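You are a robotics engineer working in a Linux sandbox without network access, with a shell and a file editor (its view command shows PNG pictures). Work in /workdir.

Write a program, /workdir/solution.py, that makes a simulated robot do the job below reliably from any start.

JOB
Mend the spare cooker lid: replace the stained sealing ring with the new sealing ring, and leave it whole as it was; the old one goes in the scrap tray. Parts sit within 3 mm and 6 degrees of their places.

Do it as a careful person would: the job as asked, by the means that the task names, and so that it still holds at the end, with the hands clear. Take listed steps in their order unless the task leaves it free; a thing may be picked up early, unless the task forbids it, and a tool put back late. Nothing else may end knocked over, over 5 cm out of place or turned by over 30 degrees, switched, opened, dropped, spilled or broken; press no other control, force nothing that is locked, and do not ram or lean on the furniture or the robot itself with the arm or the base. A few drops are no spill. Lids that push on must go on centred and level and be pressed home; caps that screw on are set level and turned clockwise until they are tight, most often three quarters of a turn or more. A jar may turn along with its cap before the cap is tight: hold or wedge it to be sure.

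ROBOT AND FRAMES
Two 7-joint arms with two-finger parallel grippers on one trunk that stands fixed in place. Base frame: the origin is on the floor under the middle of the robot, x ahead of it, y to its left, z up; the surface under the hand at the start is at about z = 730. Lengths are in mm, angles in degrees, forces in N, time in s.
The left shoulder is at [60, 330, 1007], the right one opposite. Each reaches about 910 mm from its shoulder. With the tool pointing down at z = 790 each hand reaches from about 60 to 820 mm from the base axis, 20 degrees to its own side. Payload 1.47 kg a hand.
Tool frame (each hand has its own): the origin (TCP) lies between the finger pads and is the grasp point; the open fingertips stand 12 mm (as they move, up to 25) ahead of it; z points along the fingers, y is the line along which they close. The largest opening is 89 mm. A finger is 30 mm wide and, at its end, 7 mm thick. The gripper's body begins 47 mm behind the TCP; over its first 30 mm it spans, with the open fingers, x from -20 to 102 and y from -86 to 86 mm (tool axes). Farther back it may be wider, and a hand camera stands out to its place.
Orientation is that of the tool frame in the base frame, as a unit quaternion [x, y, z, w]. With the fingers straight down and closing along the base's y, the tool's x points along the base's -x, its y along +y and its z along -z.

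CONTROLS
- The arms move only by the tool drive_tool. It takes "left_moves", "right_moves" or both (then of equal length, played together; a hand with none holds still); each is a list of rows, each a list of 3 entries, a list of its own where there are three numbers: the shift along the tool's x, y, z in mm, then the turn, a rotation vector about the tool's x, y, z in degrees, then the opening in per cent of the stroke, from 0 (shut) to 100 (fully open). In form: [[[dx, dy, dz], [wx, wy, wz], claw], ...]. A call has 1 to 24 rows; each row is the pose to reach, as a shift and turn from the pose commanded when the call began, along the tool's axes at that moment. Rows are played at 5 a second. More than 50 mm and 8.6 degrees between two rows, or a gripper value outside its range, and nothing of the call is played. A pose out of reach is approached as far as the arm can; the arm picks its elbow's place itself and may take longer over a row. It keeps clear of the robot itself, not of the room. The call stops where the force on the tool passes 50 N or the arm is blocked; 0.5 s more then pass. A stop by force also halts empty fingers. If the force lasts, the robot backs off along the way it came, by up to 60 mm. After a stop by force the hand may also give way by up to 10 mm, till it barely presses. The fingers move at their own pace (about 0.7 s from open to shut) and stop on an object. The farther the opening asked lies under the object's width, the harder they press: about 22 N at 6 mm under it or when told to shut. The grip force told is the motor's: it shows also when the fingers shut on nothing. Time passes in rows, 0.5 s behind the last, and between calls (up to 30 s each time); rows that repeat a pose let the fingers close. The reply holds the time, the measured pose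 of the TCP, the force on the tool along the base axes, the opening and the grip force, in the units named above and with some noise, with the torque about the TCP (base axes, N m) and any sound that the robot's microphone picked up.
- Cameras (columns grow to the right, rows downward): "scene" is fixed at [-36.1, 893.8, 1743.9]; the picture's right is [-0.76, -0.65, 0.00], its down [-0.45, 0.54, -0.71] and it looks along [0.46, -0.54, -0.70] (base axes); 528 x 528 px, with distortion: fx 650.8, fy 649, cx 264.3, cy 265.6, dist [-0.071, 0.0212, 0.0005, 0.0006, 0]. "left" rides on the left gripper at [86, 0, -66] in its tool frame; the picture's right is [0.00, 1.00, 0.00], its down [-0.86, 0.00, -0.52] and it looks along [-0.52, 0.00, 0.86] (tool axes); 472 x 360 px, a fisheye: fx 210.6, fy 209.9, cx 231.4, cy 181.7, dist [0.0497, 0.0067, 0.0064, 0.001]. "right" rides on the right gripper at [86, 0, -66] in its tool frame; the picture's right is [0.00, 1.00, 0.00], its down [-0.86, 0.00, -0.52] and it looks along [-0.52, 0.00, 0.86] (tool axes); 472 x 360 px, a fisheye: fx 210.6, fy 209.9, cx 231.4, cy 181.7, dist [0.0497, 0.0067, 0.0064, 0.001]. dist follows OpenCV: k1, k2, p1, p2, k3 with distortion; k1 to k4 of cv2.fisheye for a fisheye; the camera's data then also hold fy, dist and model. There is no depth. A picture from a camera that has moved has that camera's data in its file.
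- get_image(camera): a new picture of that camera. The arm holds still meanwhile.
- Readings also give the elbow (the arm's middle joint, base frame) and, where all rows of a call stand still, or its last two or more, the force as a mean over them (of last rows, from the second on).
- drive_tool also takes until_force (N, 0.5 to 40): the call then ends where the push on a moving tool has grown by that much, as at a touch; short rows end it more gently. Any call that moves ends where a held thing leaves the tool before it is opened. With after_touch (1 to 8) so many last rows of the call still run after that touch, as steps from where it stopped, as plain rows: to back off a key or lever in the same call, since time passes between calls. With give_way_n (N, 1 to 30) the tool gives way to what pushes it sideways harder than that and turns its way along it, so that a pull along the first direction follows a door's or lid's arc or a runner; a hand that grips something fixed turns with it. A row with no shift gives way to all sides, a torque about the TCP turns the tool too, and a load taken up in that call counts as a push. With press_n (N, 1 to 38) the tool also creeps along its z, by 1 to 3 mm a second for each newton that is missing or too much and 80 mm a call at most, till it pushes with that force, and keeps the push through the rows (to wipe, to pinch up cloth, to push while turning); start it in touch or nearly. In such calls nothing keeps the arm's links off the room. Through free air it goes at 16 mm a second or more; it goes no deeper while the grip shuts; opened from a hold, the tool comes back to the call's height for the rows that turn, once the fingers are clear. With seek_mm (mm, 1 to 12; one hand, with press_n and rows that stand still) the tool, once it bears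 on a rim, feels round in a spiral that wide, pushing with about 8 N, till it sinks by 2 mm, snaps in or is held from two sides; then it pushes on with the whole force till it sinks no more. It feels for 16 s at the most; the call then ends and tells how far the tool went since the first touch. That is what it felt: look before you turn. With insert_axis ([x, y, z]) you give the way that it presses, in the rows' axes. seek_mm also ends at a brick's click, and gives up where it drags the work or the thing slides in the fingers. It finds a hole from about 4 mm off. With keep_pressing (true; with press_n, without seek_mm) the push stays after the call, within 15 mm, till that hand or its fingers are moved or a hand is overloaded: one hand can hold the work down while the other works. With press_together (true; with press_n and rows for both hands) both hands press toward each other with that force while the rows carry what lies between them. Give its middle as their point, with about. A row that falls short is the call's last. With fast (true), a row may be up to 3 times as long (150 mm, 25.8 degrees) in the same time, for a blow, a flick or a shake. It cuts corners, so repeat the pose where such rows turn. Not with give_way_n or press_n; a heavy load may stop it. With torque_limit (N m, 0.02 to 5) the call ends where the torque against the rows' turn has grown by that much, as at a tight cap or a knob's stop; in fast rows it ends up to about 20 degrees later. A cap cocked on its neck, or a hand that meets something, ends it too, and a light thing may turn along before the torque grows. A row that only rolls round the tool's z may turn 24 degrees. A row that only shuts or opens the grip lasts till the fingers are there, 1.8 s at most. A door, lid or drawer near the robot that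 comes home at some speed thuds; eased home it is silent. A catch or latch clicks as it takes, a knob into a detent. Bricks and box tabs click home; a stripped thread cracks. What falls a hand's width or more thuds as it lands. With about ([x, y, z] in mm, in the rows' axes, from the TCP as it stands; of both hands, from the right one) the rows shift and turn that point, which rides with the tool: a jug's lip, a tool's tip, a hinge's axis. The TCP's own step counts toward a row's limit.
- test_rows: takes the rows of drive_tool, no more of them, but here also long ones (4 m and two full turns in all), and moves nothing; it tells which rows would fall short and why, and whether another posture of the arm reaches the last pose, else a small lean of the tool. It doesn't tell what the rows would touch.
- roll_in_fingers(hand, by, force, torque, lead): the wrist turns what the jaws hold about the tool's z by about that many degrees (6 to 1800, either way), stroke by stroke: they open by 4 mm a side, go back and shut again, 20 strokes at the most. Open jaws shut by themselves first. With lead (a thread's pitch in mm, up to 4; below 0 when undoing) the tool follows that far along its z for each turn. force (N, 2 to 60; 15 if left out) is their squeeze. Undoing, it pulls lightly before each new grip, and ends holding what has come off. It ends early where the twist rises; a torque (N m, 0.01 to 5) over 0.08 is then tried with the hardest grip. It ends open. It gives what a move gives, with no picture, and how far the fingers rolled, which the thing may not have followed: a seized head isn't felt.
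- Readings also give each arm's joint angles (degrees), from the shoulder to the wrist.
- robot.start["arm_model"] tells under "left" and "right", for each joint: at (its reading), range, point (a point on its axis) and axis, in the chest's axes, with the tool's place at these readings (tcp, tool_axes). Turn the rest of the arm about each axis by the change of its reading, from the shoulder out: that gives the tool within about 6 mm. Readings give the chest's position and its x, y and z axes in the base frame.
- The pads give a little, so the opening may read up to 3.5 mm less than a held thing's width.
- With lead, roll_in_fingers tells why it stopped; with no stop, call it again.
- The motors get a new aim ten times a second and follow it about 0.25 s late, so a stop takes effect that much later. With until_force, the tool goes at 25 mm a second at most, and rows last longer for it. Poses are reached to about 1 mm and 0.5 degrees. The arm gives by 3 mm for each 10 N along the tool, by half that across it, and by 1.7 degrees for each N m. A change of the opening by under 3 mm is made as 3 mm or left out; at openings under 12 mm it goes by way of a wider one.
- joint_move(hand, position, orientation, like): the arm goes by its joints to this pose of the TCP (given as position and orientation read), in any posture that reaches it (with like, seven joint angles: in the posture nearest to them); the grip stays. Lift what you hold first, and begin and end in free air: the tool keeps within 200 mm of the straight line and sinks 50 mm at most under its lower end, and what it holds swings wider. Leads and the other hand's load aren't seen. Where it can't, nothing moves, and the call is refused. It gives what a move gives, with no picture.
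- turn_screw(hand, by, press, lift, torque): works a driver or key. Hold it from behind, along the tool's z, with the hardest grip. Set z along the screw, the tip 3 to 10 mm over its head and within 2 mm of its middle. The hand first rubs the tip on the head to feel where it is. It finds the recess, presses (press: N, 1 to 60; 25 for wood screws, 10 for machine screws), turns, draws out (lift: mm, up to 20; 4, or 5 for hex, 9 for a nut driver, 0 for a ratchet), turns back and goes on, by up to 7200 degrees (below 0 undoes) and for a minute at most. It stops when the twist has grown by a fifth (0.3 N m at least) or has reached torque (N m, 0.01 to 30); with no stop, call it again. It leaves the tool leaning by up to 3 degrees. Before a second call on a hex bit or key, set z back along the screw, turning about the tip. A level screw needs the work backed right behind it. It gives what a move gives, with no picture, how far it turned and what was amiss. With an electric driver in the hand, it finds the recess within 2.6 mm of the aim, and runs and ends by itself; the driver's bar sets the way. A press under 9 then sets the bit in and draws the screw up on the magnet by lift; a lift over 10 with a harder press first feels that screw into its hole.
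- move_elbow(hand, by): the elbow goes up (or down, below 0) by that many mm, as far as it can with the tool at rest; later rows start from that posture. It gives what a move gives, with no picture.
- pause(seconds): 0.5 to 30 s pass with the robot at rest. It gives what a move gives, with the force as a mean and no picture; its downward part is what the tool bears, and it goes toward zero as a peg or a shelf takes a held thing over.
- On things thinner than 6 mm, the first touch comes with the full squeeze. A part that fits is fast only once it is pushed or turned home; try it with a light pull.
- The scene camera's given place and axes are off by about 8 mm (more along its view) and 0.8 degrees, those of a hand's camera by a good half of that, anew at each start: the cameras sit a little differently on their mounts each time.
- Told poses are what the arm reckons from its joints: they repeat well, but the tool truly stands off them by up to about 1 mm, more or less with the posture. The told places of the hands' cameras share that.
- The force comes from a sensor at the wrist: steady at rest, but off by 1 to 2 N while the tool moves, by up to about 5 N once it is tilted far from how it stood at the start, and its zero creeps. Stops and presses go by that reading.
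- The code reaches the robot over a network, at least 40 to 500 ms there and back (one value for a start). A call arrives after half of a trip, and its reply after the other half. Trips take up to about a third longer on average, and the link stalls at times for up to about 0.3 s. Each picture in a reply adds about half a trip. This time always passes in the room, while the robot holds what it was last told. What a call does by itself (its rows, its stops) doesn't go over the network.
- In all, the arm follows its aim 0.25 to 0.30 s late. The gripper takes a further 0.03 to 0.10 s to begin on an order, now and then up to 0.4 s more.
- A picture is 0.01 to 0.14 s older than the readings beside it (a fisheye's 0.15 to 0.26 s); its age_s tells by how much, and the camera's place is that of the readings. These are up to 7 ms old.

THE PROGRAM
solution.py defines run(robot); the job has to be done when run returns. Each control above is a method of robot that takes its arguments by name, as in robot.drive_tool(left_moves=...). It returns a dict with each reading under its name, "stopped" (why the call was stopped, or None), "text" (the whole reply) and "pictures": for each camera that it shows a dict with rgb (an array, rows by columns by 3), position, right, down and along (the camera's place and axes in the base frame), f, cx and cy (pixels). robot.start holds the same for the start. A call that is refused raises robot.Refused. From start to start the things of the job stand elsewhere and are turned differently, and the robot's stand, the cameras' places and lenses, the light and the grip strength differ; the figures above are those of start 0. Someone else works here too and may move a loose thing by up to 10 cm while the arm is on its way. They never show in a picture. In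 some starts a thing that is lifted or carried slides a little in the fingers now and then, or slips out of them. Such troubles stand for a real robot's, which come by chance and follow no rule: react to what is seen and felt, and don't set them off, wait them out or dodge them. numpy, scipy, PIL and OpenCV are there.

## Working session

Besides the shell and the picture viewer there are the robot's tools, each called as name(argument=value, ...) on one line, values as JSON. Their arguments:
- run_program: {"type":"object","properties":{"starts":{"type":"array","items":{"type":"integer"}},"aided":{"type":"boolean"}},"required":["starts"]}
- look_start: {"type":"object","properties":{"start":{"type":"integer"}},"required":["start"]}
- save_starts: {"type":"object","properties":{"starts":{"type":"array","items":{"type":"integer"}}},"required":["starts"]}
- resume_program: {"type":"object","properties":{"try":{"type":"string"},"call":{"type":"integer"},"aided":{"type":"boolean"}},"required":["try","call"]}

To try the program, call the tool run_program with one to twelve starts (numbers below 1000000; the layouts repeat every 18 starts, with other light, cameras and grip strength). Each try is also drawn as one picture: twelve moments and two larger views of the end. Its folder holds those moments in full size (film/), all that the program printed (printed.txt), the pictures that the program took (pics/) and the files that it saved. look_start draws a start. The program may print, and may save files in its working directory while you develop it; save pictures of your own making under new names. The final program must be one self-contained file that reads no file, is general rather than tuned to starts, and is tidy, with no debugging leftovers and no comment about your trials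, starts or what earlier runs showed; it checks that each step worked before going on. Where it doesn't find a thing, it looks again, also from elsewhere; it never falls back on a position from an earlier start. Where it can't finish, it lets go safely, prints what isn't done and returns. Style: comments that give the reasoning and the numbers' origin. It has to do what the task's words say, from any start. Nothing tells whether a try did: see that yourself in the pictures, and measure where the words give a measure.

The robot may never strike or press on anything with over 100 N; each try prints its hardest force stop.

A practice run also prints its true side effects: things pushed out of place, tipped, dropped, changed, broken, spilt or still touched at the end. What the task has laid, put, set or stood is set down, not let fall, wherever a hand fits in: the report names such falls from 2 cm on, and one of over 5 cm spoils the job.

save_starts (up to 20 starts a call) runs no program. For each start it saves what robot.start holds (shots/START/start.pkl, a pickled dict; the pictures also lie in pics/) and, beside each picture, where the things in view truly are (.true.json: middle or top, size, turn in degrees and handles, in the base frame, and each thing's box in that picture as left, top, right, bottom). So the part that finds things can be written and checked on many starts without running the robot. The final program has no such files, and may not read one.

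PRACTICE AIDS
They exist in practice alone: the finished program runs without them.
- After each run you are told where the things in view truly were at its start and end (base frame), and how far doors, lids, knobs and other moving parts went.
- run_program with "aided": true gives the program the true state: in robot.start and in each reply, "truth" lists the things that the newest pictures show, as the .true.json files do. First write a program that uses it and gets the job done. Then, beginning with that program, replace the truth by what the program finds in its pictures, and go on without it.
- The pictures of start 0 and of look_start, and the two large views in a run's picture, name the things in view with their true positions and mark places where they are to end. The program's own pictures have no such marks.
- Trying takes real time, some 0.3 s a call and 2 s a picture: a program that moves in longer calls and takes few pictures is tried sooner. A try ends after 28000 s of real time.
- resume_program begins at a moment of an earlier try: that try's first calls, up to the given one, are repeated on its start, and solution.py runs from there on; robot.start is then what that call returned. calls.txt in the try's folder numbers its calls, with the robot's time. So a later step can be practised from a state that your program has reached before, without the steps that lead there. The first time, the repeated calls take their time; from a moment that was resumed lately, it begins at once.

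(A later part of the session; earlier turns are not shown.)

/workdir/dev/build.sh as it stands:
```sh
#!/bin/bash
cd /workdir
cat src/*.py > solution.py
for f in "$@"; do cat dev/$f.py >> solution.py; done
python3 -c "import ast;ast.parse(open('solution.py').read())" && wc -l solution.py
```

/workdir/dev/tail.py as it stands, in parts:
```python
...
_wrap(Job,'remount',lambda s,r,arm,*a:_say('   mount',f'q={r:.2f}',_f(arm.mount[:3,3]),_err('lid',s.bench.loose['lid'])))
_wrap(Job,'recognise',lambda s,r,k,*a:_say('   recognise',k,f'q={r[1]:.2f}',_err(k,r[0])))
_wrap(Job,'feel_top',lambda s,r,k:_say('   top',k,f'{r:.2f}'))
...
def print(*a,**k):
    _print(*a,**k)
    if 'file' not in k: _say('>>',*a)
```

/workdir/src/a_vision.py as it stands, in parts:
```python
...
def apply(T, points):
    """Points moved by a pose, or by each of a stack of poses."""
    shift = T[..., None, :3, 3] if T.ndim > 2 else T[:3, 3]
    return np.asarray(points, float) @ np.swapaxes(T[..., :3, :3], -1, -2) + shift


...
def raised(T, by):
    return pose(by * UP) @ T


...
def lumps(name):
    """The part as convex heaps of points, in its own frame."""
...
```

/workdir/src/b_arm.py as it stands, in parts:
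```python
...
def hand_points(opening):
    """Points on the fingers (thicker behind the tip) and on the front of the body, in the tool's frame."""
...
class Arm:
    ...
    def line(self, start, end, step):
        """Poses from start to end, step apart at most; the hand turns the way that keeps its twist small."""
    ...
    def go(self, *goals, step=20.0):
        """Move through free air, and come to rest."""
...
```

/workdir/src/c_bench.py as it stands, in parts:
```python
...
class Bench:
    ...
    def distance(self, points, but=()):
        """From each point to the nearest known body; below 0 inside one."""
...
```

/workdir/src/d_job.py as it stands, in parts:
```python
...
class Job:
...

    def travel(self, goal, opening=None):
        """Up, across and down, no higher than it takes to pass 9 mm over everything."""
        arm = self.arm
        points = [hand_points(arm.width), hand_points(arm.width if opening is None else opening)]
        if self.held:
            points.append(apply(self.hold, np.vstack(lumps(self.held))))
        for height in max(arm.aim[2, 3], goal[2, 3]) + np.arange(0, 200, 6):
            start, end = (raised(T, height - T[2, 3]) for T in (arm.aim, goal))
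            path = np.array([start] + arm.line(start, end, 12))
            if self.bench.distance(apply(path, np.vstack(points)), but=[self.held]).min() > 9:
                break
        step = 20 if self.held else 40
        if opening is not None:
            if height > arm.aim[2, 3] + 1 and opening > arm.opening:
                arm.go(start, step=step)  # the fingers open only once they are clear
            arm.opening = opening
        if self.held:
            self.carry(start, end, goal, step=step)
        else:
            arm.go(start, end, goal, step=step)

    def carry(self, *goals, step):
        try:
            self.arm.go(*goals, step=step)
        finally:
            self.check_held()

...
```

run_program(starts=[0], aided=true)

```text
start 0: the program ran to its end; ended at 62 s after 27 calls; force stops 0; side effects: none; picture: runs/014_start0/film.png
truly, at the start (base frame, mm): new sealing ring middle [512.0, 322.0, 738.0], turned 60.0 degrees; liner plate middle [600.0, 40.0, 814.0], turned -90.0 degrees; liner retaining cap middle [600.0, 40.0, 833.0], turned -90.0 degrees; vent shield middle [600.0, 96.0, 817.0], turned -90.0 degrees; float valve cap middle [640.0, 0.0, 815.0], turned -90.0 degrees; stained sealing ring middle [600.0, 40.0, 796.0], turned -90.0 degrees; scrap top [625.0, -281.0, 734.0], turned -83.0 degrees; spare cooker lid middle [600.0, 40.0, 787.0], turned -90.0 degrees
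truly, at the end (base frame, mm): new sealing ring middle [512.0, 322.0, 738.0], turned 60.0 degrees; liner plate middle [600.0, 40.0, 814.0], turned -90.0 degrees; liner retaining cap middle [600.0, 40.0, 833.0], turned -90.0 degrees; vent shield middle [600.0, 96.0, 817.0], turned -90.0 degrees; float valve cap middle [640.0, 0.0, 815.0], turned -90.0 degrees; stained sealing ring middle [600.0, 40.0, 796.0], turned -90.0 degrees; scrap top [625.0, -281.0, 734.0], turned -83.0 degrees
survey: the arm fell short
survey: the arm fell short
survey: the arm fell short
survey: the arm fell short
survey: the arm fell short
survey: the arm fell short
survey: the arm fell short
Not done: the survey kept going wrong
```

```bash
cd /workdir; cut -c1-330 runs/014_start0/log.txt | head -40
```

```text
   recognise lid q=0.72 err=-6.6,2.7,0.0 dyaw=-0.0 tilt=0.0/0
   recognise lid q=0.82 err=-0.5,-6.7,0.0 dyaw=0.0 tilt=0.0/0
   recognise lid q=0.04 err=-478.0,-351.8,0.0 dyaw=0.2 tilt=0.0/0
   recognise lid q=0.03 err=-477.3,187.9,0.0 dyaw=-0.0 tilt=0.0/0
   recognise new q=0.67 err=-6.1,1.8,0.0 dyaw=-150.0 tilt=0.0/0
   recognise new q=0.64 err=2.5,-5.4,0.0 dyaw=-150.0 tilt=0.0/0
   recognise tray q=0.85 err=-0.3,-3.9,0.0 dyaw=0.4 tilt=0.0/0
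   recognise tray q=0.84 err=0.2,-4.7,0.0 dyaw=0.4 tilt=0.0/0
   recognise tray q=0.83 err=0.0,-4.4,0.0 dyaw=0.4 tilt=0.0/0
   recognise tray q=0.92 err=2.2,-5.6,0.0 dyaw=89.8 tilt=0.0/0
   recognise tray q=0.92 err=2.0,-5.4,0.0 dyaw=89.8 tilt=0.0/0
   recognise tray q=0.92 err=2.1,-5.3,0.0 dyaw=-0.1 tilt=0.0/0
1 5s l unwind<survey p=349.7,329.8,1217.0 f=0.0,-0.1,-0.1 w=88.8 t=0 j7=-14 ey=336    J=[3.0, -28.1, -1.7, 101.2, -0.9, 106.9, -13.7]
2 8s r unwind<survey p=349.8,-330.5,1217.5 f=0.2,0.0,-0.1 w=88.8 t=0 j7=-14 ey=-336    J=[2.7, -28.1, -1.8, 101.1, -0.7, 106.9, -14.0]
3 11s r travel<peek p=527.4,-62.5,1216.1 f=-0.1,-0.3,0.5 w=88.8 t=0 j7=3 ey=-223  right hand out of reach, approached as far as the arm can: row 10 (row 10: the arm is stretched; short by 27.0 mm and 1.0 degrees) 
>> survey: the arm fell short
   recognise lid q=0.72 err=-6.6,2.7,0.0 dyaw=-0.0 tilt=0.0/0
   recognise lid q=0.82 err=-0.5,-6.7,0.0 dyaw=0.0 tilt=0.0/0
   recognise lid q=0.04 err=-478.0,-351.8,0.0 dyaw=0.2 tilt=0.0/0
   recognise lid q=0.03 err=-477.3,187.9,0.0 dyaw=-0.0 tilt=0.0/0
   recognise new q=0.67 err=-6.1,1.8,0.0 dyaw=-150.0 tilt=0.0/0
   recognise new q=0.64 err=2.5,-5.4,0.0 dyaw=-150.0 tilt=0.0/0
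   recognise tray q=0.85 err=-0.3,-3.9,0.0 dyaw=0.4 tilt=0.0/0
   recognise tray q=0.84 err=0.2,-4.7,0.0 dyaw=0.4 tilt=0.0/0
   recognise tray q=0.83 err=0.0,-4.4,0.0 dyaw=0.4 tilt=0.0/0
   recognise tray q=0.92 err=2.2,-5.6,0.0 dyaw=89.8 tilt=0.0/0
   recognise tray q=0.92 err=2.0,-5.4,0.0 dyaw=89.8 tilt=0.0/0
   recognise tray q=0.92 err=2.1,-5.3,0.0 dyaw=-0.1 tilt=0.0/0
4 12s l unwind<survey p=349.8,329.9,1216.9 f=0.1,-0.2,-0.1 w=88.8 t=0 j7=-14 ey=336    J=[3.0, -28.0, -1.8, 101.2, -1.0, 106.9, -13.8]
5 15s r unwind<survey p=349.6,-330.5,1217.1 f=-0.3,-0.2,-0.2 w=88.8 t=0 j7=-14 ey=-338    J=[3.7, -28.2, -2.4, 101.2, -1.0, 106.9, -13.8]
6 16s r travel<retire p=350.5,-329.8,1217.2 f=-0.1,0.4,0.1 w=88.8 t=0 j7=-14 ey=-338   
7 19s l travel<peek p=542.2,92.7,1216.6 f=-0.2,-0.3,-0.1 w=88.8 t=0 j7=2 ey=236  left hand out of reach, approached as far as the arm can: row 10 (row 10: the arm is stretched; short by 30.0 mm and 1.0 degrees) 
>> survey: the arm fell short
   recognise lid q=0.72 err=-6.6,2.7,0.0 dyaw=-0.0 tilt=0.0/0
   recognise lid q=0.82 err=-0.5,-6.7,0.0 dyaw=0.0 tilt=0.0/0
   recognise lid q=0.04 err=-478.0,-351.8,0.0 dyaw=0.2 tilt=0.0/0
   recognise lid q=0.03 err=-477.3,187.9,0.0 dyaw=-0.0 tilt=0.0/0
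   recognise new q=0.67 err=-6.1,1.8,0.0 dyaw=-150.0 tilt=0.0/0
   recognise new q=0.64 err=2.5,-5.4,0.0 dyaw=-150.0 tilt=0.0/0
   recognise tray q=0.85 err=-0.3,-3.9,0.0 dyaw=0.4 tilt=0.0/0
```

```bash
cd /workdir; python3 - <<'E'
p='src/d_job.py'; s=open(p).read()
old=s[s.index('    def travel('):s.index('    def carry(')]
new='''    def travel(self, goal, opening=None):
        """Up, across and down, no higher than it takes, as height costs reach.

        A long way passes 25 over all that is known, and so over any flat part that was moved meanwhile."""
        arm = self.arm
        points = [hand_points(arm.width), hand_points(arm.width if opening is None else opening)]
        if self.held:
            points.append(apply(self.hold, np.vstack(lumps(self.held))))
        margin = 25 if np.linalg.norm((goal - arm.aim)[:2, 3]) > 70 else 8
        for height in min(arm.aim[2, 3], goal[2, 3]) + np.arange(0, 240, 6):
            start, end = (raised(T, max(0, height - T[2, 3])) for T in (arm.aim, goal))
            path = np.array([start] + arm.line(start, end, 12))
            if self.bench.distance(apply(path, np.vstack(points)), but=[self.held]).min() > margin:
                break
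        if self.held:
            self.carry(start, end, goal, step=20)
            return
        if opening is not None:
            if height > arm.aim[2, 3] and opening > arm.opening:
                arm.go(start, step=40)  # the fingers open only once they are clear
            arm.opening = opening
        arm.go(start, end, goal, step=40)

'''
s=s.replace(old,new); open(p,'w').write(s)
E
sed -i "s/lambda s,r,k,\*a:_say('   recognise'/lambda s,r,k,*a:r[1]>.3 and _say('   recognise'/" dev/tail.py; dev/build.sh tail
```

```text
1275 solution.py
```

run_program(starts=[0], aided=true)

```text
start 0: the program ran to its end; ended at 485 s after 261 calls; force stops 0; side effects: none; picture: runs/015_start0/film.png
truly, at the start (base frame, mm): new sealing ring middle [512.0, 322.0, 738.0], turned 60.0 degrees; liner plate middle [600.0, 40.0, 814.0], turned -90.0 degrees; liner retaining cap middle [600.0, 40.0, 833.0], turned -90.0 degrees; vent shield middle [600.0, 96.0, 817.0], turned -90.0 degrees; float valve cap middle [640.0, 0.0, 815.0], turned -90.0 degrees; stained sealing ring middle [600.0, 40.0, 796.0], turned -90.0 degrees; scrap top [625.0, -281.0, 734.0], turned -83.0 degrees; spare cooker lid middle [600.0, 40.0, 787.0], turned -90.0 degrees
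truly, at the end (base frame, mm): new sealing ring middle [600.0, 39.0, 796.0], turned 62.0 degrees; liner plate middle [600.0, 40.0, 814.0], turned -89.0 degrees; liner retaining cap middle [600.0, 40.0, 833.0], turned -90.0 degrees; vent shield middle [470.0, -120.0, 739.0], turned -89.0 degrees; float valve cap middle [429.0, 155.0, 738.0], turned -90.0 degrees; stained sealing ring middle [625.0, -282.0, 742.0], turned -44.0 degrees; scrap top [625.0, -281.0, 734.0], turned -83.0 degrees; scrap tray middle [625.0, -281.0, 740.0], turned -83.0 degrees
new seated [-0.7 -0.6 -0.3] 0.5 0.96
plate seated [ 0.1 -0.9  0.5] 2.0 0.84
retaining cap: the arm fell short
retaining cap: the arm fell short
retaining cap: the arm fell short
retaining cap: stopped in row 5 (right hand): the arm was blocked; the commanded pose is now the measured one
retaining cap: stopped in row 3 (right hand): the arm was blocked (forearm on something outside); the commanded pose is now the measured one
retaining cap: stopped in row 3 (right hand): the arm was blocked (forearm on something outside); the commanded pose is now the measured one
retaining cap: stopped in row 3 (right hand): the arm was blocked; the commanded pose is now the measured one
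Not done: the retaining cap kept going wrong
```

```bash
cd /workdir; cut -c1-230 runs/015_start0/log.txt | sed -E 's/ +/ /g' | grep -v -E '^[0-9]+ [0-9]+s . (jaws|release)' | cut -c1-170
```

```text
 recognise lid q=0.72 err=-6.6,2.7,0.0 dyaw=-0.0 tilt=0.0/0
 recognise lid q=0.82 err=-0.5,-6.7,0.0 dyaw=0.0 tilt=0.0/0
 recognise new q=0.67 err=-6.1,1.8,0.0 dyaw=-150.0 tilt=0.0/0
 recognise new q=0.64 err=2.5,-5.4,0.0 dyaw=-150.0 tilt=0.0/0
 recognise tray q=0.85 err=-0.3,-3.9,0.0 dyaw=0.4 tilt=0.0/0
 recognise tray q=0.84 err=0.2,-4.7,0.0 dyaw=0.4 tilt=0.0/0
 recognise tray q=0.83 err=0.0,-4.4,0.0 dyaw=0.4 tilt=0.0/0
 recognise tray q=0.92 err=2.2,-5.6,0.0 dyaw=89.8 tilt=0.0/0
 recognise tray q=0.92 err=2.0,-5.4,0.0 dyaw=89.8 tilt=0.0/0
 recognise tray q=0.92 err=2.1,-5.3,0.0 dyaw=-0.1 tilt=0.0/0
1 5s l unwind<survey p=349.6,330.0,1217.1 f=-0.2,0.0,-0.2 w=88.8 t=0 j7=-14 ey=337 J=[3.2, -28.0, -2.0, 101.1, -0.8, 107.0, -13.6]
2 8s r unwind<survey p=349.8,-330.3,1217.5 f=0.1,0.2,0.2 w=88.8 t=0 j7=-14 ey=-333 J=[1.3, -28.0, -0.8, 101.1, -0.4, 107.0, -14.5]
3 12s r travel<peek p=585.5,23.9,971.1 f=-0.3,-0.4,-0.2 w=88.8 t=0 j7=6 ey=-238 
4 pic peek<calibrate<survey 
 mount q=0.93 85.3,0.8,-69.0 err=-1.5,-0.6,0.0 dyaw=0.1 tilt=0.0/0
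5 16s r travel<peek p=619.4,9.6,907.1 f=0.1,-0.2,-0.1 w=88.8 t=0 j7=-82 ey=-254 
6 pic peek<calibrate<survey 
 mount q=0.94 86.5,2.4,-68.9 err=0.6,-0.6,0.0 dyaw=0.1 tilt=0.0/0
7 20s r travel<peek p=567.1,16.7,891.0 f=0.1,-0.3,0.2 w=88.8 t=0 j7=6 ey=-242 
8 pic peek<calibrate<survey 
 mount q=0.93 86.5,2.7,-68.9 err=0.7,-0.6,0.0 dyaw=-0.1 tilt=0.0/0
9 24s r travel<peek p=579.8,69.9,905.6 f=-0.1,-0.4,0.5 w=88.8 t=0 j7=93 ey=-190 
10 pic peek<calibrate<survey 
 mount q=0.94 86.5,2.7,-68.9 err=0.7,-0.6,0.0 dyaw=-0.3 tilt=0.0/0
11 29s r travel<retire p=350.3,-329.8,1218.7 f=0.1,-0.5,-0.2 w=88.8 t=0 j7=-6 ey=-380 
12 32s l travel<peek p=585.5,47.1,969.9 f=0.1,-0.6,-0.3 w=88.8 t=0 j7=4 ey=266 
13 pic peek<calibrate<survey 
 mount q=0.94 85.4,-0.2,-59.7 err=2.4,-3.7,0.0 dyaw=0.1 tilt=0.0/0
14 36s l travel<peek p=584.8,4.6,906.0 f=-0.1,-0.2,0.0 w=88.8 t=0 j7=94 ey=226 
15 pic peek<calibrate<survey 
 mount q=0.93 82.4,-3.0,-59.7 err=0.3,-0.0,0.0 dyaw=0.3 tilt=0.0/0
16 40s l travel<peek p=564.1,59.4,890.0 f=0.0,0.0,0.1 w=88.8 t=0 j7=4 ey=271 
17 pic peek<calibrate<survey 
 mount q=0.92 82.6,-3.3,-59.7 err=0.2,0.1,0.0 dyaw=0.4 tilt=0.0/0
18 44s l travel<peek p=617.2,72.6,906.0 f=0.0,-0.2,0.0 w=88.8 t=0 j7=-84 ey=291 
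19 pic peek<calibrate<survey 
 mount q=0.92 82.4,-3.3,-59.7 err=0.2,0.1,0.0 dyaw=0.5 tilt=0.0/0
20 49s l travel<feel_top p=599.9,40.6,881.4 f=-0.1,-0.4,-0.1 w=0.0 t=0 j7=4 ey=254 
21 50s l feel_top<survey p=599.9,40.6,873.7 f=-0.1,-0.3,-0.1 w=0.0 t=0 j7=4 ey=254 
22 53s l feel<feel_top p=600.1,40.2,868.4 f=-0.1,-0.2,0.5 w=0.0 t=0 j7=4 ey=253 row 8 (left hand): TOUCH 
23 54s l press<feel_top p=600.1,40.2,868.4 f=-1.2,0.5,3.4 w=0.0 t=0 j7=4 ey=253 
 top black 843.60
 mount q=0.93 86.5,2.7,-69.5 err=0.7,-0.6,0.6 dyaw=-0.4 tilt=0.0/0
 mount q=0.92 82.4,-3.3,-60.4 err=0.2,0.1,0.6 dyaw=0.5 tilt=0.0/0
24 56s l travel<feel_top p=640.6,0.5,860.0 f=0.3,-0.4,0.3 w=0.0 t=0 j7=4 ey=225 
25 57s l feel_top<take_off p=641.1,0.3,852.5 f=0.2,-0.3,0.2 w=0.0 t=0 j7=4 ey=225 
26 59s l feel<feel_top p=640.8,0.2,848.4 f=-0.3,0.0,0.4 w=0.0 t=0 j7=4 ey=224 row 7 (left hand): TOUCH 
27 60s l press<feel_top p=641.0,0.1,848.3 f=-0.8,0.4,3.1 w=0.0 t=0 j7=4 ey=224 
 top orange 823.50
 plan orange left twist=0>-4 lean=0 open=30 to=430,155,731
28 62s l travel<take p=640.2,0.5,857.8 f=0.0,-0.2,0.2 w=0.0 t=0 j7=4 ey=225 
29 63s l travel<take p=640.5,0.8,868.2 f=0.0,-0.2,-0.1 w=30.0 t=0 j7=4 ey=226 
30 pic take<take_off 
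 confirm lid moved=0.7 q=0.84 err=-0.4,-0.2,0.6 dyaw=0.8 tilt=0.0/0
31 65s l take<take_off p=639.8,0.0,857.6 f=-0.1,-0.2,0.1 w=30.0 t=0 j7=5 ey=225 
32 67s l feel<take p=640.3,0.7,836.6 f=-0.1,-0.1,0.0 w=30.0 t=0 j7=5 ey=224 
34 70s l unclick<take p=640.6,0.4,842.2 f=0.1,-0.3,-0.1 w=15.6 t=0 j7=5 ey=224 heard: pop orange:640,0,821/-90/0
35 72s l take<take_off p=639.9,0.7,858.7 f=-0.1,-0.2,-0.2 w=15.6 t=0 j7=5 ey=225 orange:640,1,837/-90/0
36 77s l travel<set_down p=429.9,154.4,848.1 f=0.2,-0.2,-0.1 w=15.6 t=0 j7=-4 ey=308 orange:430,154,827/-90/0
37 79s l travel<set_down p=429.2,155.2,775.1 f=0.0,-0.4,0.0 w=15.6 t=0 j7=-1 ey=296 orange:429,155,754/-90/0
38 82s l feel<set_down p=429.4,155.0,759.2 f=-0.2,-0.2,0.4 w=15.6 t=0 j7=0 ey=293 row 14 (left hand): TOUCH orange:429,155,738/-90/0
42 pic set_down<take_off 
 confirm orange moved=0.9 q=0.88 err=1.1,-0.7,0.6 dyaw=0.8 tilt=0.0/0
43 89s l travel<feel_top p=599.0,94.6,864.7 f=-0.2,-0.3,0.1 w=0.0 t=0 j7=3 ey=273 
44 90s l feel_top<take_off p=599.1,94.6,858.0 f=0.1,-0.3,0.0 w=0.0 t=0 j7=4 ey=272 
45 92s l feel<feel_top p=599.3,95.4,851.4 f=-0.2,-0.4,0.4 w=0.0 t=0 j7=4 ey=271 row 9 (left hand): TOUCH 
46 94s l press<feel_top p=599.4,95.3,851.3 f=-1.4,1.1,4.8 w=0.0 t=0 j7=4 ey=271 
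 top vent 826.50
 plan vent left twist=-16>8 lean=0 open=44 to=470,-120,731
47 95s l travel<take p=598.9,95.1,860.7 f=-0.1,-0.1,0.2 w=0.0 t=0 j7=4 ey=272 
48 97s l travel<take p=598.4,95.5,866.9 f=0.0,-0.1,0.1 w=43.9 t=0 j7=-11 ey=277 
49 pic take<take_off 
 confirm lid moved=0.6 q=0.83 err=0.2,-0.0,0.6 dyaw=0.4 tilt=0.0/0
50 98s l take<take_off p=599.6,96.1,857.6 f=-0.2,-0.1,0.2 w=43.9 t=0 j7=-11 ey=277 
51 100s l feel<take p=599.2,95.7,836.1 f=0.1,-0.1,0.2 w=43.9 t=0 j7=-11 ey=275 
53 104s l unclick<take p=599.4,95.8,841.8 f=-0.1,-0.2,0.0 w=30.0 t=0 j7=-11 ey=275 heard: pop vent:599,96,823/-90/0
54 106s l take<take_off p=599.8,95.9,861.0 f=-0.1,0.0,-0.2 w=30.0 t=0 j7=-11 ey=277 vent:600,96,842/-90/0
55 110s l travel<set_down p=469.3,-119.5,829.3 f=0.0,-0.5,0.3 w=30.0 t=0 j7=16 ey=198 vent:469,-120,810/-90/0
56 112s l travel<set_down p=469.5,-120.2,774.8 f=-0.2,-0.4,0.0 w=30.0 t=0 j7=17 ey=186 vent:470,-120,756/-89/0
57 115s l feel<set_down p=470.1,-120.4,758.7 f=0.0,-0.2,0.6 w=30.0 t=0 j7=17 ey=182 row 14 (left hand): TOUCH vent:470,-120,739/-89/0
61 pic set_down<take_off 
 confirm vent moved=0.4 q=0.70 err=0.2,-1.0,1.3 dyaw=-0.1 tilt=0.0/0
62 122s l travel<feel_top p=600.2,40.3,882.4 f=-0.2,-0.2,0.1 w=0.0 t=0 j7=4 ey=254 
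63 124s l feel_top<take_off p=600.2,40.2,874.5 f=-0.2,-0.2,0.4 w=0.0 t=0 j7=4 ey=254 
64 126s l feel<feel_top p=600.6,40.2,868.3 f=0.1,-0.4,0.6 w=0.0 t=0 j7=4 ey=253 row 10 (left hand): TOUCH 
65 128s l press<feel_top p=600.6,40.2,868.3 f=-1.3,0.5,3.5 w=0.0 t=0 j7=4 ey=253 
 top black 843.50
 plan black left twist=29>9 lean=0 open=40 to=665,235,731
66 129s l travel<take p=600.5,40.3,878.0 f=-0.1,-0.1,0.0 w=0.0 t=0 j7=4 ey=254 
67 131s l travel<take p=599.5,40.3,883.7 f=-0.2,-0.1,0.1 w=40.0 t=0 j7=31 ey=247 
68 pic take<take_off 
 confirm lid moved=0.9 q=0.82 err=-0.6,-0.4,0.6 dyaw=1.1 tilt=0.0/0
69 133s l take<take_off p=599.0,39.0,873.7 f=-0.2,-0.5,0.2 w=40.0 t=0 j7=32 ey=244 
70 135s l feel<take p=599.6,39.5,852.4 f=-0.2,0.0,0.2 w=40.0 t=0 j7=32 ey=242 
72 138s l unclick<take p=599.8,39.5,858.5 f=-0.3,-0.1,0.1 w=25.9 t=0 j7=32 ey=243 heard: pop plate:599,40,814/-90/0 black:600,39,840/-90/0 old:599,40,796/-90/0 lid:599,40
73 140s l take<take_off p=599.3,39.5,877.2 f=0.0,-0.1,0.1 w=25.9 t=0 j7=32 ey=245 black:600,40,858/-90/0
74 145s l travel<set_down p=664.4,234.7,774.5 f=-0.3,-0.2,0.0 w=25.9 t=0 j7=11 ey=299 black:665,235,756/-90/0
75 148s l feel<set_down p=664.8,235.0,758.8 f=-0.3,-0.2,0.3 w=25.9 t=0 j7=11 ey=298 row 13 (left hand): TOUCH black:665,235,740/-90/0
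79 pic set_down<take_off 
 confirm black moved=1.2 q=0.80 err=0.7,-0.5,0.6 dyaw=0.7 tilt=0.0/0
 plan plate left twist=-11>8 lean=0 open=48 to=360,5,731
80 154s l travel<take p=664.7,234.9,889.3 f=-0.5,0.0,0.1 w=35.2 t=0 j7=11 ey=303 
81 157s l travel<take p=598.4,39.8,880.9 f=-0.1,-0.1,-0.1 w=48.0 t=0 j7=-6 ey=256 
82 pic take<take_off 
 confirm lid moved=0.5 q=0.94 err=0.1,-0.1,0.6 dyaw=1.2 tilt=0.0/0
83 158s l take<take_off p=598.3,40.4,856.8 f=-0.1,-0.2,0.1 w=48.0 t=0 j7=-6 ey=254 
84 161s l feel<take p=598.7,39.9,835.1 f=-0.1,-0.1,0.2 w=48.0 t=0 j7=-6 ey=252 
86 165s l take<take_off p=598.9,40.3,873.4 f=-0.3,-0.2,-1.2 w=33.6 t=0 j7=-6 ey=256 plate:599,40,851/-90/0
87 170s l travel<set_down p=360.1,4.5,797.7 f=-0.2,-0.2,-1.0 w=33.6 t=0 j7=14 ey=264 plate:360,4,776/-90/0
88 171s l travel<set_down p=358.9,4.8,777.7 f=-0.4,-0.3,-1.2 w=33.6 t=0 j7=15 ey=257 plate:359,4,756/-90/0
89 pic set_down<take_off 
 hold plate True q=0.93 0.5,0.3,31.3 err=0.0,0.3,0.4 dyaw=0.4 tilt=0.3/0
90 172s l set_down<take_off p=360.2,5.4,774.0 f=-0.3,-0.2,-1.1 w=33.6 t=1 j7=16 ey=256 plate:360,5,752/-89/1
91 175s l feel<set_down p=360.1,4.8,761.4 f=-0.2,-0.3,0.3 w=33.6 t=1 j7=17 ey=251 row 12 (left hand): TOUCH plate:360,5,740/-89/0
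95 pic set_down<take_off 
 confirm plate moved=0.2 q=0.99 err=0.2,-0.4,0.6 dyaw=0.3 tilt=0.0/0
 plan old right twist=-26>49 lean=0 open=26 to=627,-287,735
96 180s l travel<retire p=360.3,4.9,801.2 f=-0.1,-0.2,-0.1 w=43.2 t=0 j7=14 ey=266 
97 184s l travel<retire p=348.4,331.3,1216.7 f=-0.1,-0.2,-0.1 w=88.8 t=0 j7=-12 ey=349 
98 189s r travel<take p=601.4,-54.4,868.6 f=0.1,0.0,0.3 w=25.6 t=0 j7=25 ey=-235 
99 pic take<scrap 
 confirm lid moved=1.0 q=0.84 err=0.9,-0.6,0.6 dyaw=0.4 tilt=0.0/0
100 190s r take<scrap p=600.6,-55.0,846.2 f=0.1,-0.4,0.5 w=25.6 t=0 j7=25 ey=-233 
101 192s r feel<take p=600.8,-54.5,823.2 f=0.3,-0.3,0.4 w=25.6 t=0 j7=25 ey=-229 
103 195s r take<scrap p=600.9,-54.7,837.6 f=-0.1,0.1,-0.5 w=13.2 t=0 j7=26 ey=-231 old:599,39,809/-90/0
104 200s r travel<set_down p=695.8,-349.4,900.1 f=0.2,0.0,-0.2 w=13.2 t=0 j7=-50 ey=-333 old:628,-285,872/-43/0
105 202s r travel<set_down p=695.4,-350.5,803.9 f=0.1,-0.2,-0.3 w=13.2 t=0 j7=-50 ey=-334 old:627,-287,776/-43/0
106 pic set_down<scrap old:627,-286,776/-43/0 
 hold old True q=0.67 0.6,-94.1,36.4 err=0.0,0.1,-0.7 dyaw=-0.2 tilt=0.2/0
 confirm tray moved=5.2 q=0.89 err=0.3,-0.7,0.6 dyaw=89.4 tilt=0.0/0
107 203s r set_down<scrap p=693.3,-347.7,795.0 f=0.4,-0.3,-0.5 w=13.2 t=0 j7=-49 ey=-334 old:625,-283,767/-44/0
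108 208s r feel<set_down p=693.0,-346.7,770.3 f=0.1,0.1,0.4 w=13.2 t=0 j7=-49 ey=-333 row 20 (right hand): TOUCH old:625,-282,742/-44/0
112 pic set_down<scrap 
 confirm old moved=0.5 q=0.71 err=0.5,0.5,0.6 dyaw=0.2 tilt=0.0/0
 plan new left twist=-7>17 lean=0 open=26 to=600,39,789
113 217s r travel<retire p=347.9,-329.7,1215.6 f=-0.1,-0.1,0.5 w=88.8 t=0 j7=-15 ey=-331 
114 220s l travel<peek p=566.2,58.1,905.3 f=-0.1,-0.2,0.0 w=88.8 t=0 j7=3 ey=265 
115 pic peek<inspect_lid<put_on 
 confirm lid moved=0.4 q=0.85 err=0.6,-0.3,0.6 dyaw=1.1 tilt=0.0/0
 plan new left twist=-7>18 lean=0 open=26 to=600,40,789
116 224s l travel<take p=472.8,236.7,809.8 f=-0.1,-0.3,0.1 w=26.4 t=0 j7=-6 ey=313 
117 pic take<put_on 
 confirm new moved=6.0 q=0.81 err=-0.3,0.5,0.6 dyaw=-150.0 tilt=0.0/0
 plan new left twist=-7>18 lean=0 open=26 to=600,40,789
118 226s l travel<take p=478.7,234.3,810.2 f=-0.2,-0.3,0.1 w=26.4 t=0 j7=-6 ey=312 
119 pic take<put_on 
 confirm new moved=0.7 q=0.85 err=-0.9,0.2,0.6 dyaw=-150.0 tilt=0.0/0
120 227s l take<put_on p=478.5,233.7,787.5 f=-0.1,-0.2,0.2 w=26.4 t=0 j7=-6 ey=309 
121 229s l feel<take p=478.7,234.0,765.1 f=-0.1,-0.2,0.2 w=26.4 t=0 j7=-5 ey=307 
123 232s l take<put_on p=478.4,234.0,777.5 f=-0.2,-0.1,-0.8 w=12.4 t=0 j7=-6 ey=308 new:510,321,750/61/0
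124 pic put_on 
 hold new True q=0.74 -0.3,-93.4,34.7 err=-0.1,0.8,0.6 dyaw=-151.0 tilt=0.4/0
125 237s l travel<put_on p=564.1,-28.9,897.6 f=0.0,-0.2,-0.5 w=12.4 t=1 j7=20 ey=231 new:594,59,870/62/1
126 239s l travel<put_on p=569.3,-48.5,854.3 f=0.0,-0.2,-0.6 w=12.4 t=1 j7=22 ey=216 new:600,39,826/62/1
127 pic put_on 
 hold new True q=0.63 -0.6,-93.5,34.8 err=-1.3,0.8,0.4 dyaw=-150.8 tilt=0.2/1
 confirm lid moved=1.2 q=0.66 err=-0.7,-0.1,0.6 dyaw=1.1 tilt=0.0/0
128 241s l put_on p=569.1,-48.4,836.9 f=0.1,-0.1,-0.4 w=12.4 t=1 j7=22 ey=214 new:599,39,809/62/1
129 244s l feel<put_on p=568.6,-49.0,823.1 f=-0.3,-0.1,1.3 w=12.4 t=0 j7=23 ey=211 row 15 (left hand): TOUCH new:599,39,796/62/0
133 249s l travel<peek p=568.7,-48.7,863.1 f=-0.3,0.0,0.0 w=20.8 t=0 j7=22 ey=216 
134 252s l travel<peek p=566.3,58.3,906.4 f=-0.1,0.0,0.2 w=88.8 t=0 j7=3 ey=270 
135 pic peek<inspect_lid<check_seated 
 confirm lid moved=1.6 q=0.87 err=0.9,-0.4,0.6 dyaw=1.0 tilt=0.0/0
>> new seated [-0.7 -0.6 -0.3] 0.5 0.96
 plan plate left twist=9>-11 lean=0 open=48 to=600,40,805
136 253s l travel<peek p=568.7,57.0,906.4 f=-0.2,-0.1,0.2 w=88.8 t=0 j7=3 ey=269 
137 pic peek<inspect_lid<put_on 
 confirm lid moved=0.3 q=0.85 err=0.7,-0.3,0.6 dyaw=1.1 tilt=0.0/0
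 plan plate left twist=9>-11 lean=0 open=48 to=600,40,805
138 257s l travel<take p=359.9,4.7,806.7 f=-0.2,-0.2,0.2 w=48.8 t=0 j7=13 ey=267 
139 pic take<put_on 
 confirm plate moved=0.4 q=0.97 err=0.5,-0.6,0.6 dyaw=0.4 tilt=0.0/0
140 258s l take<put_on p=360.1,4.5,783.6 f=-0.1,-0.2,0.2 w=48.8 t=0 j7=15 ey=259 
141 260s l feel<take p=360.0,3.9,761.8 f=-0.2,-0.1,0.2 w=48.8 t=0 j7=17 ey=250 
143 263s l take<put_on p=359.9,4.6,773.4 f=-0.2,-0.3,-1.1 w=33.6 t=0 j7=16 ey=255 plate:360,5,751/-89/0
144 pic put_on 
 hold plate True q=0.93 -0.4,0.4,31.7 err=-0.7,-0.4,0.7 dyaw=0.0 tilt=0.2/0
145 269s l travel<put_on p=601.5,39.7,878.2 f=-0.1,-0.2,-1.0 w=33.6 t=0 j7=-6 ey=255 plate:601,40,856/-89/0
146 269s l travel<put_on p=601.0,39.7,878.0 f=-0.3,-0.1,-1.0 w=33.6 t=0 j7=-6 ey=255 
147 pic put_on 
 hold plate True q=0.86 -0.5,0.4,31.8 err=-0.7,-0.2,0.2 dyaw=0.3 tilt=0.2/0
148 271s l put_on p=600.4,40.6,871.9 f=-0.4,-0.2,-0.9 w=33.6 t=0 j7=-6 ey=255 plate:600,41,849/-89/0
149 276s l feel<put_on p=600.5,40.2,848.4 f=-0.2,-0.2,-1.0 w=33.6 t=1 j7=-6 ey=252 plate:600,40,826/-90/1
150 279s l feel<put_on p=600.2,39.5,836.0 f=0.2,-0.5,0.3 w=33.6 t=1 j7=-5 ey=250 row 13 (left hand): TOUCH plate:600,40,814/-89/0
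154 285s l travel<peek p=567.3,57.4,906.6 f=-0.3,-0.2,0.0 w=88.8 t=0 j7=3 ey=268 
155 pic peek<inspect_lid<check_seated 
 confirm lid moved=0.3 q=0.91 err=0.7,-0.5,0.6 dyaw=1.0 tilt=0.0/0
>> plate seated [ 0.1 -0.9 0.5] 2.0 0.84
 plan black left twist=10>29 lean=0 open=40 to=600,39,824
156 288s l travel<take p=666.2,233.9,791.2 f=-0.2,0.2,-0.3 w=39.6 t=0 j7=10 ey=299 
157 pic take<put_on 
 confirm black moved=0.2 q=0.57 err=0.7,-0.3,0.6 dyaw=0.7 tilt=0.0/0
158 289s l take<put_on p=666.7,233.9,782.2 f=-0.2,-0.3,0.1 w=39.6 t=0 j7=10 ey=299 
159 291s l feel<take p=665.3,234.6,759.9 f=-0.3,-0.1,0.1 w=39.6 t=0 j7=10 ey=298 
161 294s l take<put_on p=665.8,234.9,771.9 f=-0.5,-0.2,-0.2 w=25.9 t=0 j7=10 ey=299 black:665,235,752/-90/0
162 pic put_on 
 hold black True q=0.74 -0.0,0.0,29.4 err=0.9,-0.2,0.5 dyaw=0.7 tilt=0.0/0
163 299s l travel<put_on p=600.4,39.3,887.9 f=-0.2,-0.3,0.2 w=25.9 t=0 j7=32 ey=245 black:600,39,868/-90/0
164 pic put_on 
 hold black True q=0.78 -0.2,0.0,29.4 err=0.2,0.3,0.5 dyaw=1.2 tilt=0.1/0
 confirm lid moved=0.5 q=0.95 err=0.4,-0.2,0.6 dyaw=0.9 tilt=0.0/0
165 301s l put_on p=600.2,39.6,870.2 f=-0.4,-0.2,0.0 w=25.9 t=0 j7=32 ey=244 black:600,40,850/-90/0
166 305s l feel<put_on p=599.9,40.2,854.5 f=-0.2,0.1,0.2 w=25.9 t=0 j7=31 ey=242 row 15 (left hand): TOUCH black:599,40,835/-90/0
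167 306s l press<put_on p=600.5,39.5,853.2 f=-1.4,0.3,13.9 w=25.9 t=0 j7=31 ey=242 heard: snap new:600,39,796/62/0 black:600,40,833/-90/0 lid:600,40,787/-90/0
>> retaining cap: the arm fell short
170 311s l travel<retire p=597.1,40.9,886.9 f=-0.2,-0.1,0.2 w=35.2 t=0 j7=31 ey=246 
171 315s l travel<retire p=348.7,327.8,1217.9 f=-0.2,-0.3,0.2 w=88.8 t=0 j7=-10 ey=354 
172 318s r travel<peek p=403.2,-329.4,963.5 f=0.5,0.3,0.2 w=88.8 t=0 j7=-1 ey=-324 
173 pic peek<search<find 
174 321s r travel<peek p=193.3,-118.4,843.7 f=0.3,0.0,0.5 w=88.8 t=0 j7=25 ey=-381 
175 pic peek<search<find 
176 325s r travel<peek p=229.0,-145.1,843.8 f=0.0,-0.3,0.1 w=88.8 t=0 j7=-51 ey=-402 
177 pic peek<search<find 
178 329s r travel<peek p=193.1,-183.4,843.9 f=0.1,0.0,0.1 w=88.8 t=0 j7=27 ey=-406 
179 pic peek<search<find 
180 333s r travel<peek p=222.2,-216.9,844.3 f=0.2,0.1,0.1 w=88.8 t=0 j7=-49 ey=-437 
181 pic peek<search<find 
182 338s r travel<peek p=561.3,-505.9,841.7 f=-3.4,12.9,-1.5 w=88.8 t=1 j7=33 ey=-362 
>> retaining cap: the arm fell short
183 340s r travel<peek p=406.8,-340.8,971.0 f=0.2,-0.4,0.5 w=88.8 t=1 j7=-1 ey=-334 
>> retaining cap: the arm fell short
184 342s r travel<peek p=404.5,-329.2,965.1 f=0.1,-0.4,0.4 w=88.8 t=0 j7=0 ey=-334 
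185 pic peek<search<find 
186 345s r travel<peek p=193.0,-115.0,845.4 f=0.3,-0.4,0.3 w=88.8 t=0 j7=26 ey=-383 
187 pic peek<search<find 
188 349s r travel<peek p=230.0,-141.8,845.0 f=0.0,-0.2,-0.1 w=88.8 t=0 j7=-50 ey=-403 
189 pic peek<search<find 
190 353s r travel<peek p=192.0,-180.0,845.1 f=0.4,-0.3,0.6 w=88.8 t=0 j7=28 ey=-415 
191 pic peek<search<find 
192 356s r travel<peek p=221.9,-214.5,845.6 f=-0.1,-0.2,0.3 w=88.8 t=0 j7=-47 ey=-444 
193 pic peek<search<find 
194 360s r travel<peek p=193.4,-133.4,844.5 f=0.2,-0.4,0.4 w=88.8 t=0 j7=26 ey=-392 
195 pic peek<search<find 
196 364s r travel<peek p=227.7,-162.4,845.0 f=0.1,-0.3,0.6 w=88.8 t=0 j7=-49 ey=-417 
197 pic peek<search<find 
198 367s r travel<peek p=403.5,-107.7,964.7 f=0.1,-0.2,0.4 w=88.8 t=0 j7=-2 ey=-324 
199 pic peek<search<find 
200 370s r travel<peek p=195.1,-11.4,844.7 f=0.3,-0.1,0.5 w=88.8 t=0 j7=35 ey=-322 
201 pic peek<search<find 
202 373s r travel<peek p=235.3,-31.7,844.3 f=0.1,-0.1,0.4 w=88.8 t=0 j7=-48 ey=-327 
203 pic peek<search<find 
204 377s r travel<peek p=194.7,-64.0,844.4 f=0.5,0.1,0.1 w=88.8 t=0 j7=30 ey=-354 
205 pic peek<search<find 
206 381s r travel<peek p=232.5,-87.0,844.8 f=0.1,-0.4,0.5 w=88.8 t=0 j7=-50 ey=-367 
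207 pic peek<search<find 
208 385s r travel<peek p=195.5,-30.7,844.3 f=0.3,-0.2,0.5 w=88.8 t=0 j7=32 ey=-333 
209 pic peek<search<find 
210 388s r travel<peek p=235.3,-51.6,844.3 f=0.0,-0.2,0.4 w=88.8 t=0 j7=-49 ey=-341 
211 pic peek<search<find 
212 392s r travel<retire p=350.0,-329.5,1217.2 f=0.2,0.2,0.2 w=88.8 t=0 j7=-12 ey=-347 
213 395s l travel<peek p=402.5,107.0,964.9 f=-0.5,-0.1,0.3 w=88.8 t=0 j7=-2 ey=324 
214 pic peek<search<find 
215 399s l travel<peek p=232.8,92.2,844.2 f=-0.5,0.0,0.4 w=88.8 t=0 j7=-50 ey=367 
216 pic peek<search<find 
217 402s l travel<peek p=194.9,68.2,844.8 f=-0.4,-0.1,0.2 w=88.8 t=0 j7=29 ey=355 
218 pic peek<search<find 
219 406s l travel<peek p=235.8,36.2,844.5 f=-0.2,0.0,0.1 w=88.8 t=0 j7=-49 ey=329 
220 pic peek<search<find 
221 410s l travel<peek p=195.3,15.7,844.6 f=-0.4,-0.1,0.3 w=88.8 t=0 j7=34 ey=324 
222 pic peek<search<find 
223 413s l travel<peek p=234.1,66.6,844.8 f=-0.4,-0.1,0.2 w=88.8 t=0 j7=-50 ey=351 
224 pic peek<search<find 
225 417s l travel<peek p=194.7,45.2,844.5 f=-0.4,-0.3,0.3 w=88.8 t=0 j7=31 ey=342 
226 pic peek<search<find 
227 420s l travel<peek p=403.6,330.4,964.2 f=-0.6,-0.3,0.3 w=88.8 t=0 j7=2 ey=338 
228 pic peek<search<find 
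229 425s l travel<peek p=229.7,139.3,844.4 f=-0.5,-0.3,0.4 w=88.8 t=0 j7=-48 ey=407 
230 pic peek<search<find 
231 428s l travel<peek p=193.9,112.4,844.6 f=-0.1,-0.2,0.2 w=88.8 t=0 j7=29 ey=387 
232 pic peek<search<find 
233 432s l travel<peek p=221.8,219.4,844.3 f=-0.3,-0.4,0.4 w=88.8 t=0 j7=-46 ey=451 
234 pic peek<search<find 
235 435s l travel<peek p=192.5,185.6,844.4 f=-0.3,0.0,0.2 w=88.8 t=0 j7=31 ey=421 
236 pic peek<search<find 
237 439s l travel<peek p=224.2,199.9,844.7 f=-0.3,-0.3,0.5 w=88.8 t=0 j7=-46 ey=445 
238 pic peek<search<find 
239 443s l travel<peek p=192.3,167.7,844.4 f=-0.3,-0.1,0.3 w=88.8 t=0 j7=30 ey=418 
240 pic peek<search<find 
241 447s l travel<retire p=349.6,330.5,1216.9 f=-0.5,-0.1,0.3 w=88.8 t=0 j7=-9 ey=365 
242 450s r travel<peek p=624.2,-330.2,964.4 f=0.3,-0.3,0.5 w=88.8 t=0 j7=-1 ey=-323 
243 pic peek<search<find 
244 454s r travel<retire p=349.4,-330.7,1217.7 f=0.1,0.0,0.2 w=88.8 t=0 j7=-12 ey=-345 
245 457s l travel<peek p=541.4,208.6,845.0 f=-0.3,-0.1,0.4 w=88.8 t=0 j7=-46 ey=288 
246 pic peek<search<find 
247 461s l travel<peek p=531.3,167.4,854.9 f=-0.4,0.2,0.3 w=88.8 t=0 j7=38 ey=272 
248 pic peek<search<find 
249 464s l travel<peek p=530.0,233.3,844.9 f=-0.4,-0.1,0.3 w=88.8 t=0 j7=-45 ey=298 
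250 pic peek<search<find 
251 468s l travel<peek p=518.9,189.7,845.1 f=-0.5,0.2,0.2 w=88.8 t=0 j7=38 ey=279 
252 pic peek<search<find 
253 472s l travel<retire p=349.4,329.3,1217.2 f=-0.4,0.0,0.3 w=88.8 t=0 j7=1 ey=415 
254 476s r travel<peek p=215.7,-397.2,844.9 f=0.1,-0.3,0.4 w=88.8 t=0 j7=71 ey=-359 
255 pic peek<search<find 
256 480s r travel<peek p=192.5,-435.5,845.0 f=0.2,0.1,0.0 w=88.8 t=0 j7=-7 ey=-386 
257 pic peek<search<find 
258 482s r travel<peek p=254.6,-386.3,861.4 f=0.1,0.0,0.3 w=88.8 t=1 j7=10 ey=-485 row 5 (right hand): the arm was blocked the right forearm leant on something, up to 33 
>> retaining cap: stopped in row 5 (right hand): the arm was blocked; the commanded pose is now the measured one
259 483s r travel<peek p=255.7,-385.3,861.6 f=-0.2,0.1,0.3 w=88.8 t=1 j7=11 ey=-485 row 3 (right hand): the arm was blocked (forearm on something outside) the right forea
>> retaining cap: stopped in row 3 (right hand): the arm was blocked (forearm on something outside); the commanded pose is now the measured one
260 484s r travel<peek p=256.7,-384.7,862.0 f=0.2,-0.4,0.1 w=88.8 t=1 j7=11 ey=-486 row 3 (right hand): the arm was blocked (forearm on something outside) the right forea
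>> retaining cap: stopped in row 3 (right hand): the arm was blocked (forearm on something outside); the commanded pose is now the measured one
261 485s r travel<peek p=257.4,-383.3,861.9 f=0.1,0.2,0.3 w=88.8 t=1 j7=12 ey=-486 row 3 (right hand): the arm was blocked the right forearm leant on something, up to 27 
>> retaining cap: stopped in row 3 (right hand): the arm was blocked; the commanded pose is now the measured one
>> Not done: the retaining cap kept going wrong
```

```bash
cd /workdir; grep -E '^(16[6-9]|170) ' runs/015_start0/log.txt | cut -c1-260; grep -n -i "press" dev/aided2.py | head -20
```

```text
166 305s l feel<put_on p=599.9,40.2,854.5 f=-0.2,0.1,0.2 w=25.9 t=0 j7=31 ey=242 row 15 (left hand): TOUCH  black:599,40,835/-90/0
167 306s l press<put_on p=600.5,39.5,853.2 f=-1.4,0.3,13.9 w=25.9 t=0 j7=31 ey=242  heard: snap new:600,39,796/62/0 black:600,40,833/-90/0 lid:600,40,787/-90/0
168 308s l jaws<release p=600.5,39.5,853.3 f=-0.3,-0.3,0.1 w=35.2 t=0 j7=31 ey=242   
169 310s l release<put_on p=598.0,41.4,856.4 f=-0.1,-0.1,0.1 w=35.2 t=0 j7=31 ey=243   
170 311s l travel<retire p=597.1,40.9,886.9 f=-0.2,-0.1,0.2 w=35.2 t=0 j7=31 ey=246   
53:            if l['stopped'] or 'out of reach' in l['text'] or 'press_n' in kw: s.cp,s.cR=s.p,s.R; return l
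102:            l=A.go(A.cp,hold=5,press_n=16,tag='press')
```

```bash
cd /workdir; sed -n 40,62p dev/aided2.py; sed -n 98,112p dev/aided2.py; grep -A4 -m2 ' press' runs/010_start5/log.txt | cut -c1-200; sed -n '167,170p' runs/015_start0/calls.txt | cut -c1-400
```

```text
        e = Rot.from_matrix(s.R @ DOWN.T).as_rotvec(degrees=True)
        extra = [x for x in l['text'].split('\n') if not x.startswith(('left_','right_','chest','clock','left joints','right joints','stopped'))]
        say(f"{N[0]} [{l['clock']:.1f}] {s.side[0]} {tag} p={s.p.tolist()} r={np.round(e,1).tolist()} f={l[s.side+'_wrist_force']} j7={int(l[s.side+'_joint angles'][6])} ey={int(l[s.side+'_elbow'][1])} w={s.w} {(l['stopped'] or '').split(';')[0].replace('the force on the tool changed by as much as was asked','TOUCH')} {extra or ''} {upd(l)}")
        return l
    def go(s, p, R=None, mm=None, step=35., tag='', hold=0, **kw):
        p = np.array(p, float); R = s.cR if R is None else R
        if mm is not None: s.claw = min(100., max(0., mm/88.8*100))
        while True:
            d = s.cR.T @ (p - s.cp); w = Rot.from_matrix(s.cR.T @ R).as_rotvec(degrees=True)
            n = max(1, int(math.ceil(max(np.linalg.norm(d)/step, np.linalg.norm(w)/8.)))); m = min(n, 24-hold)
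            rows = [[list(d*(i+1)/n), list(w*(i+1)/n), s.claw] for i in range(m)]
            if m == n: rows += [rows[-1]]*hold
            l=s.drive(rows, tag, **kw)
            if l['stopped'] or 'out of reach' in l['text'] or 'press_n' in kw: s.cp,s.cR=s.p,s.R; return l
            s.cp=s.cp+s.cR@d*m/n; s.cR=s.cR@Rot.from_rotvec(w*m/n,degrees=True).as_matrix()
            s.cp=s.cp+.3*(s.p-s.cp)
            if m == n: return l
    def grip(s, mm): return s.go(s.cp,mm=mm,hold=1,tag='grip')
    def pic(s, name, cam=None):
        cam = cam or s.side
        g = s.r.get_image(camera=cam); N[0]+=1
        say(N[0],'pic',name,upd(g))
        pickle.dump(dict(pictures=g['pictures'],truth=dict(T),p=s.p,R=s.R,w=s.w,side=s.side), open(f'{N[0]:03d}_{name}.pkl','wb'))
            A.go(t+[dx,dy,-4],until_force=2.5,step=2,tag='tap')
            if A.p[2]<t[2]+4: break
        else: print('NOFIT',k)
        if k!='plate':
            l=A.go(A.cp,hold=5,press_n=16,tag='press')
            if 'snap' not in l['text']: print('NOSNAP',k)
    A.pic(k+'_down'); A.grip(dia+12); A.go([*A.cp[:2],885]); A.pic(k+'_done')
def ring(A,k,yaw,dest,yaw2):
    o=P(k); R=down(yaw); R2=down(yaw2); sd=-A.sg
    g=o+R[:,1]*-94*sd; g[2]=o[2]+8-7+25.6
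    A.go([*g[:2],890],R,mm=26); A.go(g+[0,0,40],hold=1); A.pic(k+'_pre')
    if np.linalg.norm(P(k)-o)>3:
        print('MOVED',k,o,P(k),N[0]); return ring(A,k,yaw,dest,yaw2)
    A.go(g,until_force=4,step=5); A.grip(0); A.pic(k+'_grip'); ref=A.R.T@(P(k)-A.p)
    A.go([*A.cp[:2],882],step=20); A.pic(k+'_up'); d=check(A,k,'up',ref)
162 [231.9] r press p=[550.7, -10.2, 851.7] r=[0.2, -0.2, -147.3] f=[-5.9, -4.8, 15.6] j7=8 ey=-258 w=25.2  ['heard: snap'] black:550,-11,833/-89/0
163 pic black_down 
164 [234.1] r grip p=[550.7, -10.2, 851.8] r=[0.3, -0.0, -147.3] f=[-0.6, -0.8, 0.2] j7=8 ey=-258 w=38.4   
165 [235.3] r  p=[550.1, -10.1, 875.1] r=[-0.3, -0.3, -147.4] f=[-0.5, -0.7, -0.4] j7=7 ey=-260 w=38.4   
166 pic black_done 
--
182 [260.2] r press p=[550.2, 45.8, 831.2] r=[-0.2, -0.0, -142.4] f=[-6.1, -6.5, 17.0] j7=8 ey=-229 w=29.5  ['heard: snap'] new:552,-9,796/20/0 plate:551,-9,814/-90/0 black:551,-10,833/-90/0 vent:551,
183 pic vent_down 
184 [262.8] r grip p=[550.1, 45.8, 831.1] r=[-0.2, -0.0, -142.4] f=[-0.3, -0.7, 0.1] j7=8 ey=-229 w=41.5   
185 [264.2] r  p=[548.7, 45.8, 874.6] r=[-0.5, -0.2, -142.4] f=[-0.6, -0.6, 0.3] j7=7 ey=-233 w=41.5   
186 pic vent_done 
167 306.5 s drive_tool
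168 308.2 s drive_tool
169 309.6 s drive_tool
170 310.8 s drive_tool
```

```bash
cd /workdir; cat > solution.py <<'E'
def run(robot):
    def d(tag,rows,**k):
        r=robot.drive_tool(left_moves=rows,**k)
        print(tag,r['left_position'],r['left_wrist_force'],r['left_gripper_width'],r['stopped'],[x for x in r['text'].split('\n') if not x.startswith(('left_','right_','chest','clock','left joints','right joints','stopped'))])
    Z=[0,0,0]
    d('press',[[Z,Z,0]]*5,press_n=16,give_way_n=1.5,insert_axis=[0,0,1])
    r=robot.pause(seconds=1); print('pause',r['left_position'],r['left_wrist_force'])
    d('still',[[Z,Z,0]]*2)
    d('open',[[Z,Z,40]]*2)
    d('still',[[Z,Z,40]]*2)
    for i in range(3): d('up1',[[[0,0,-1],Z,40]]*2)
    d('up20',[[[0,0,-20],Z,40]]*2)
    d('up20',[[[0,0,-20],Z,40]]*2)
E
```

```text
(no output)
```

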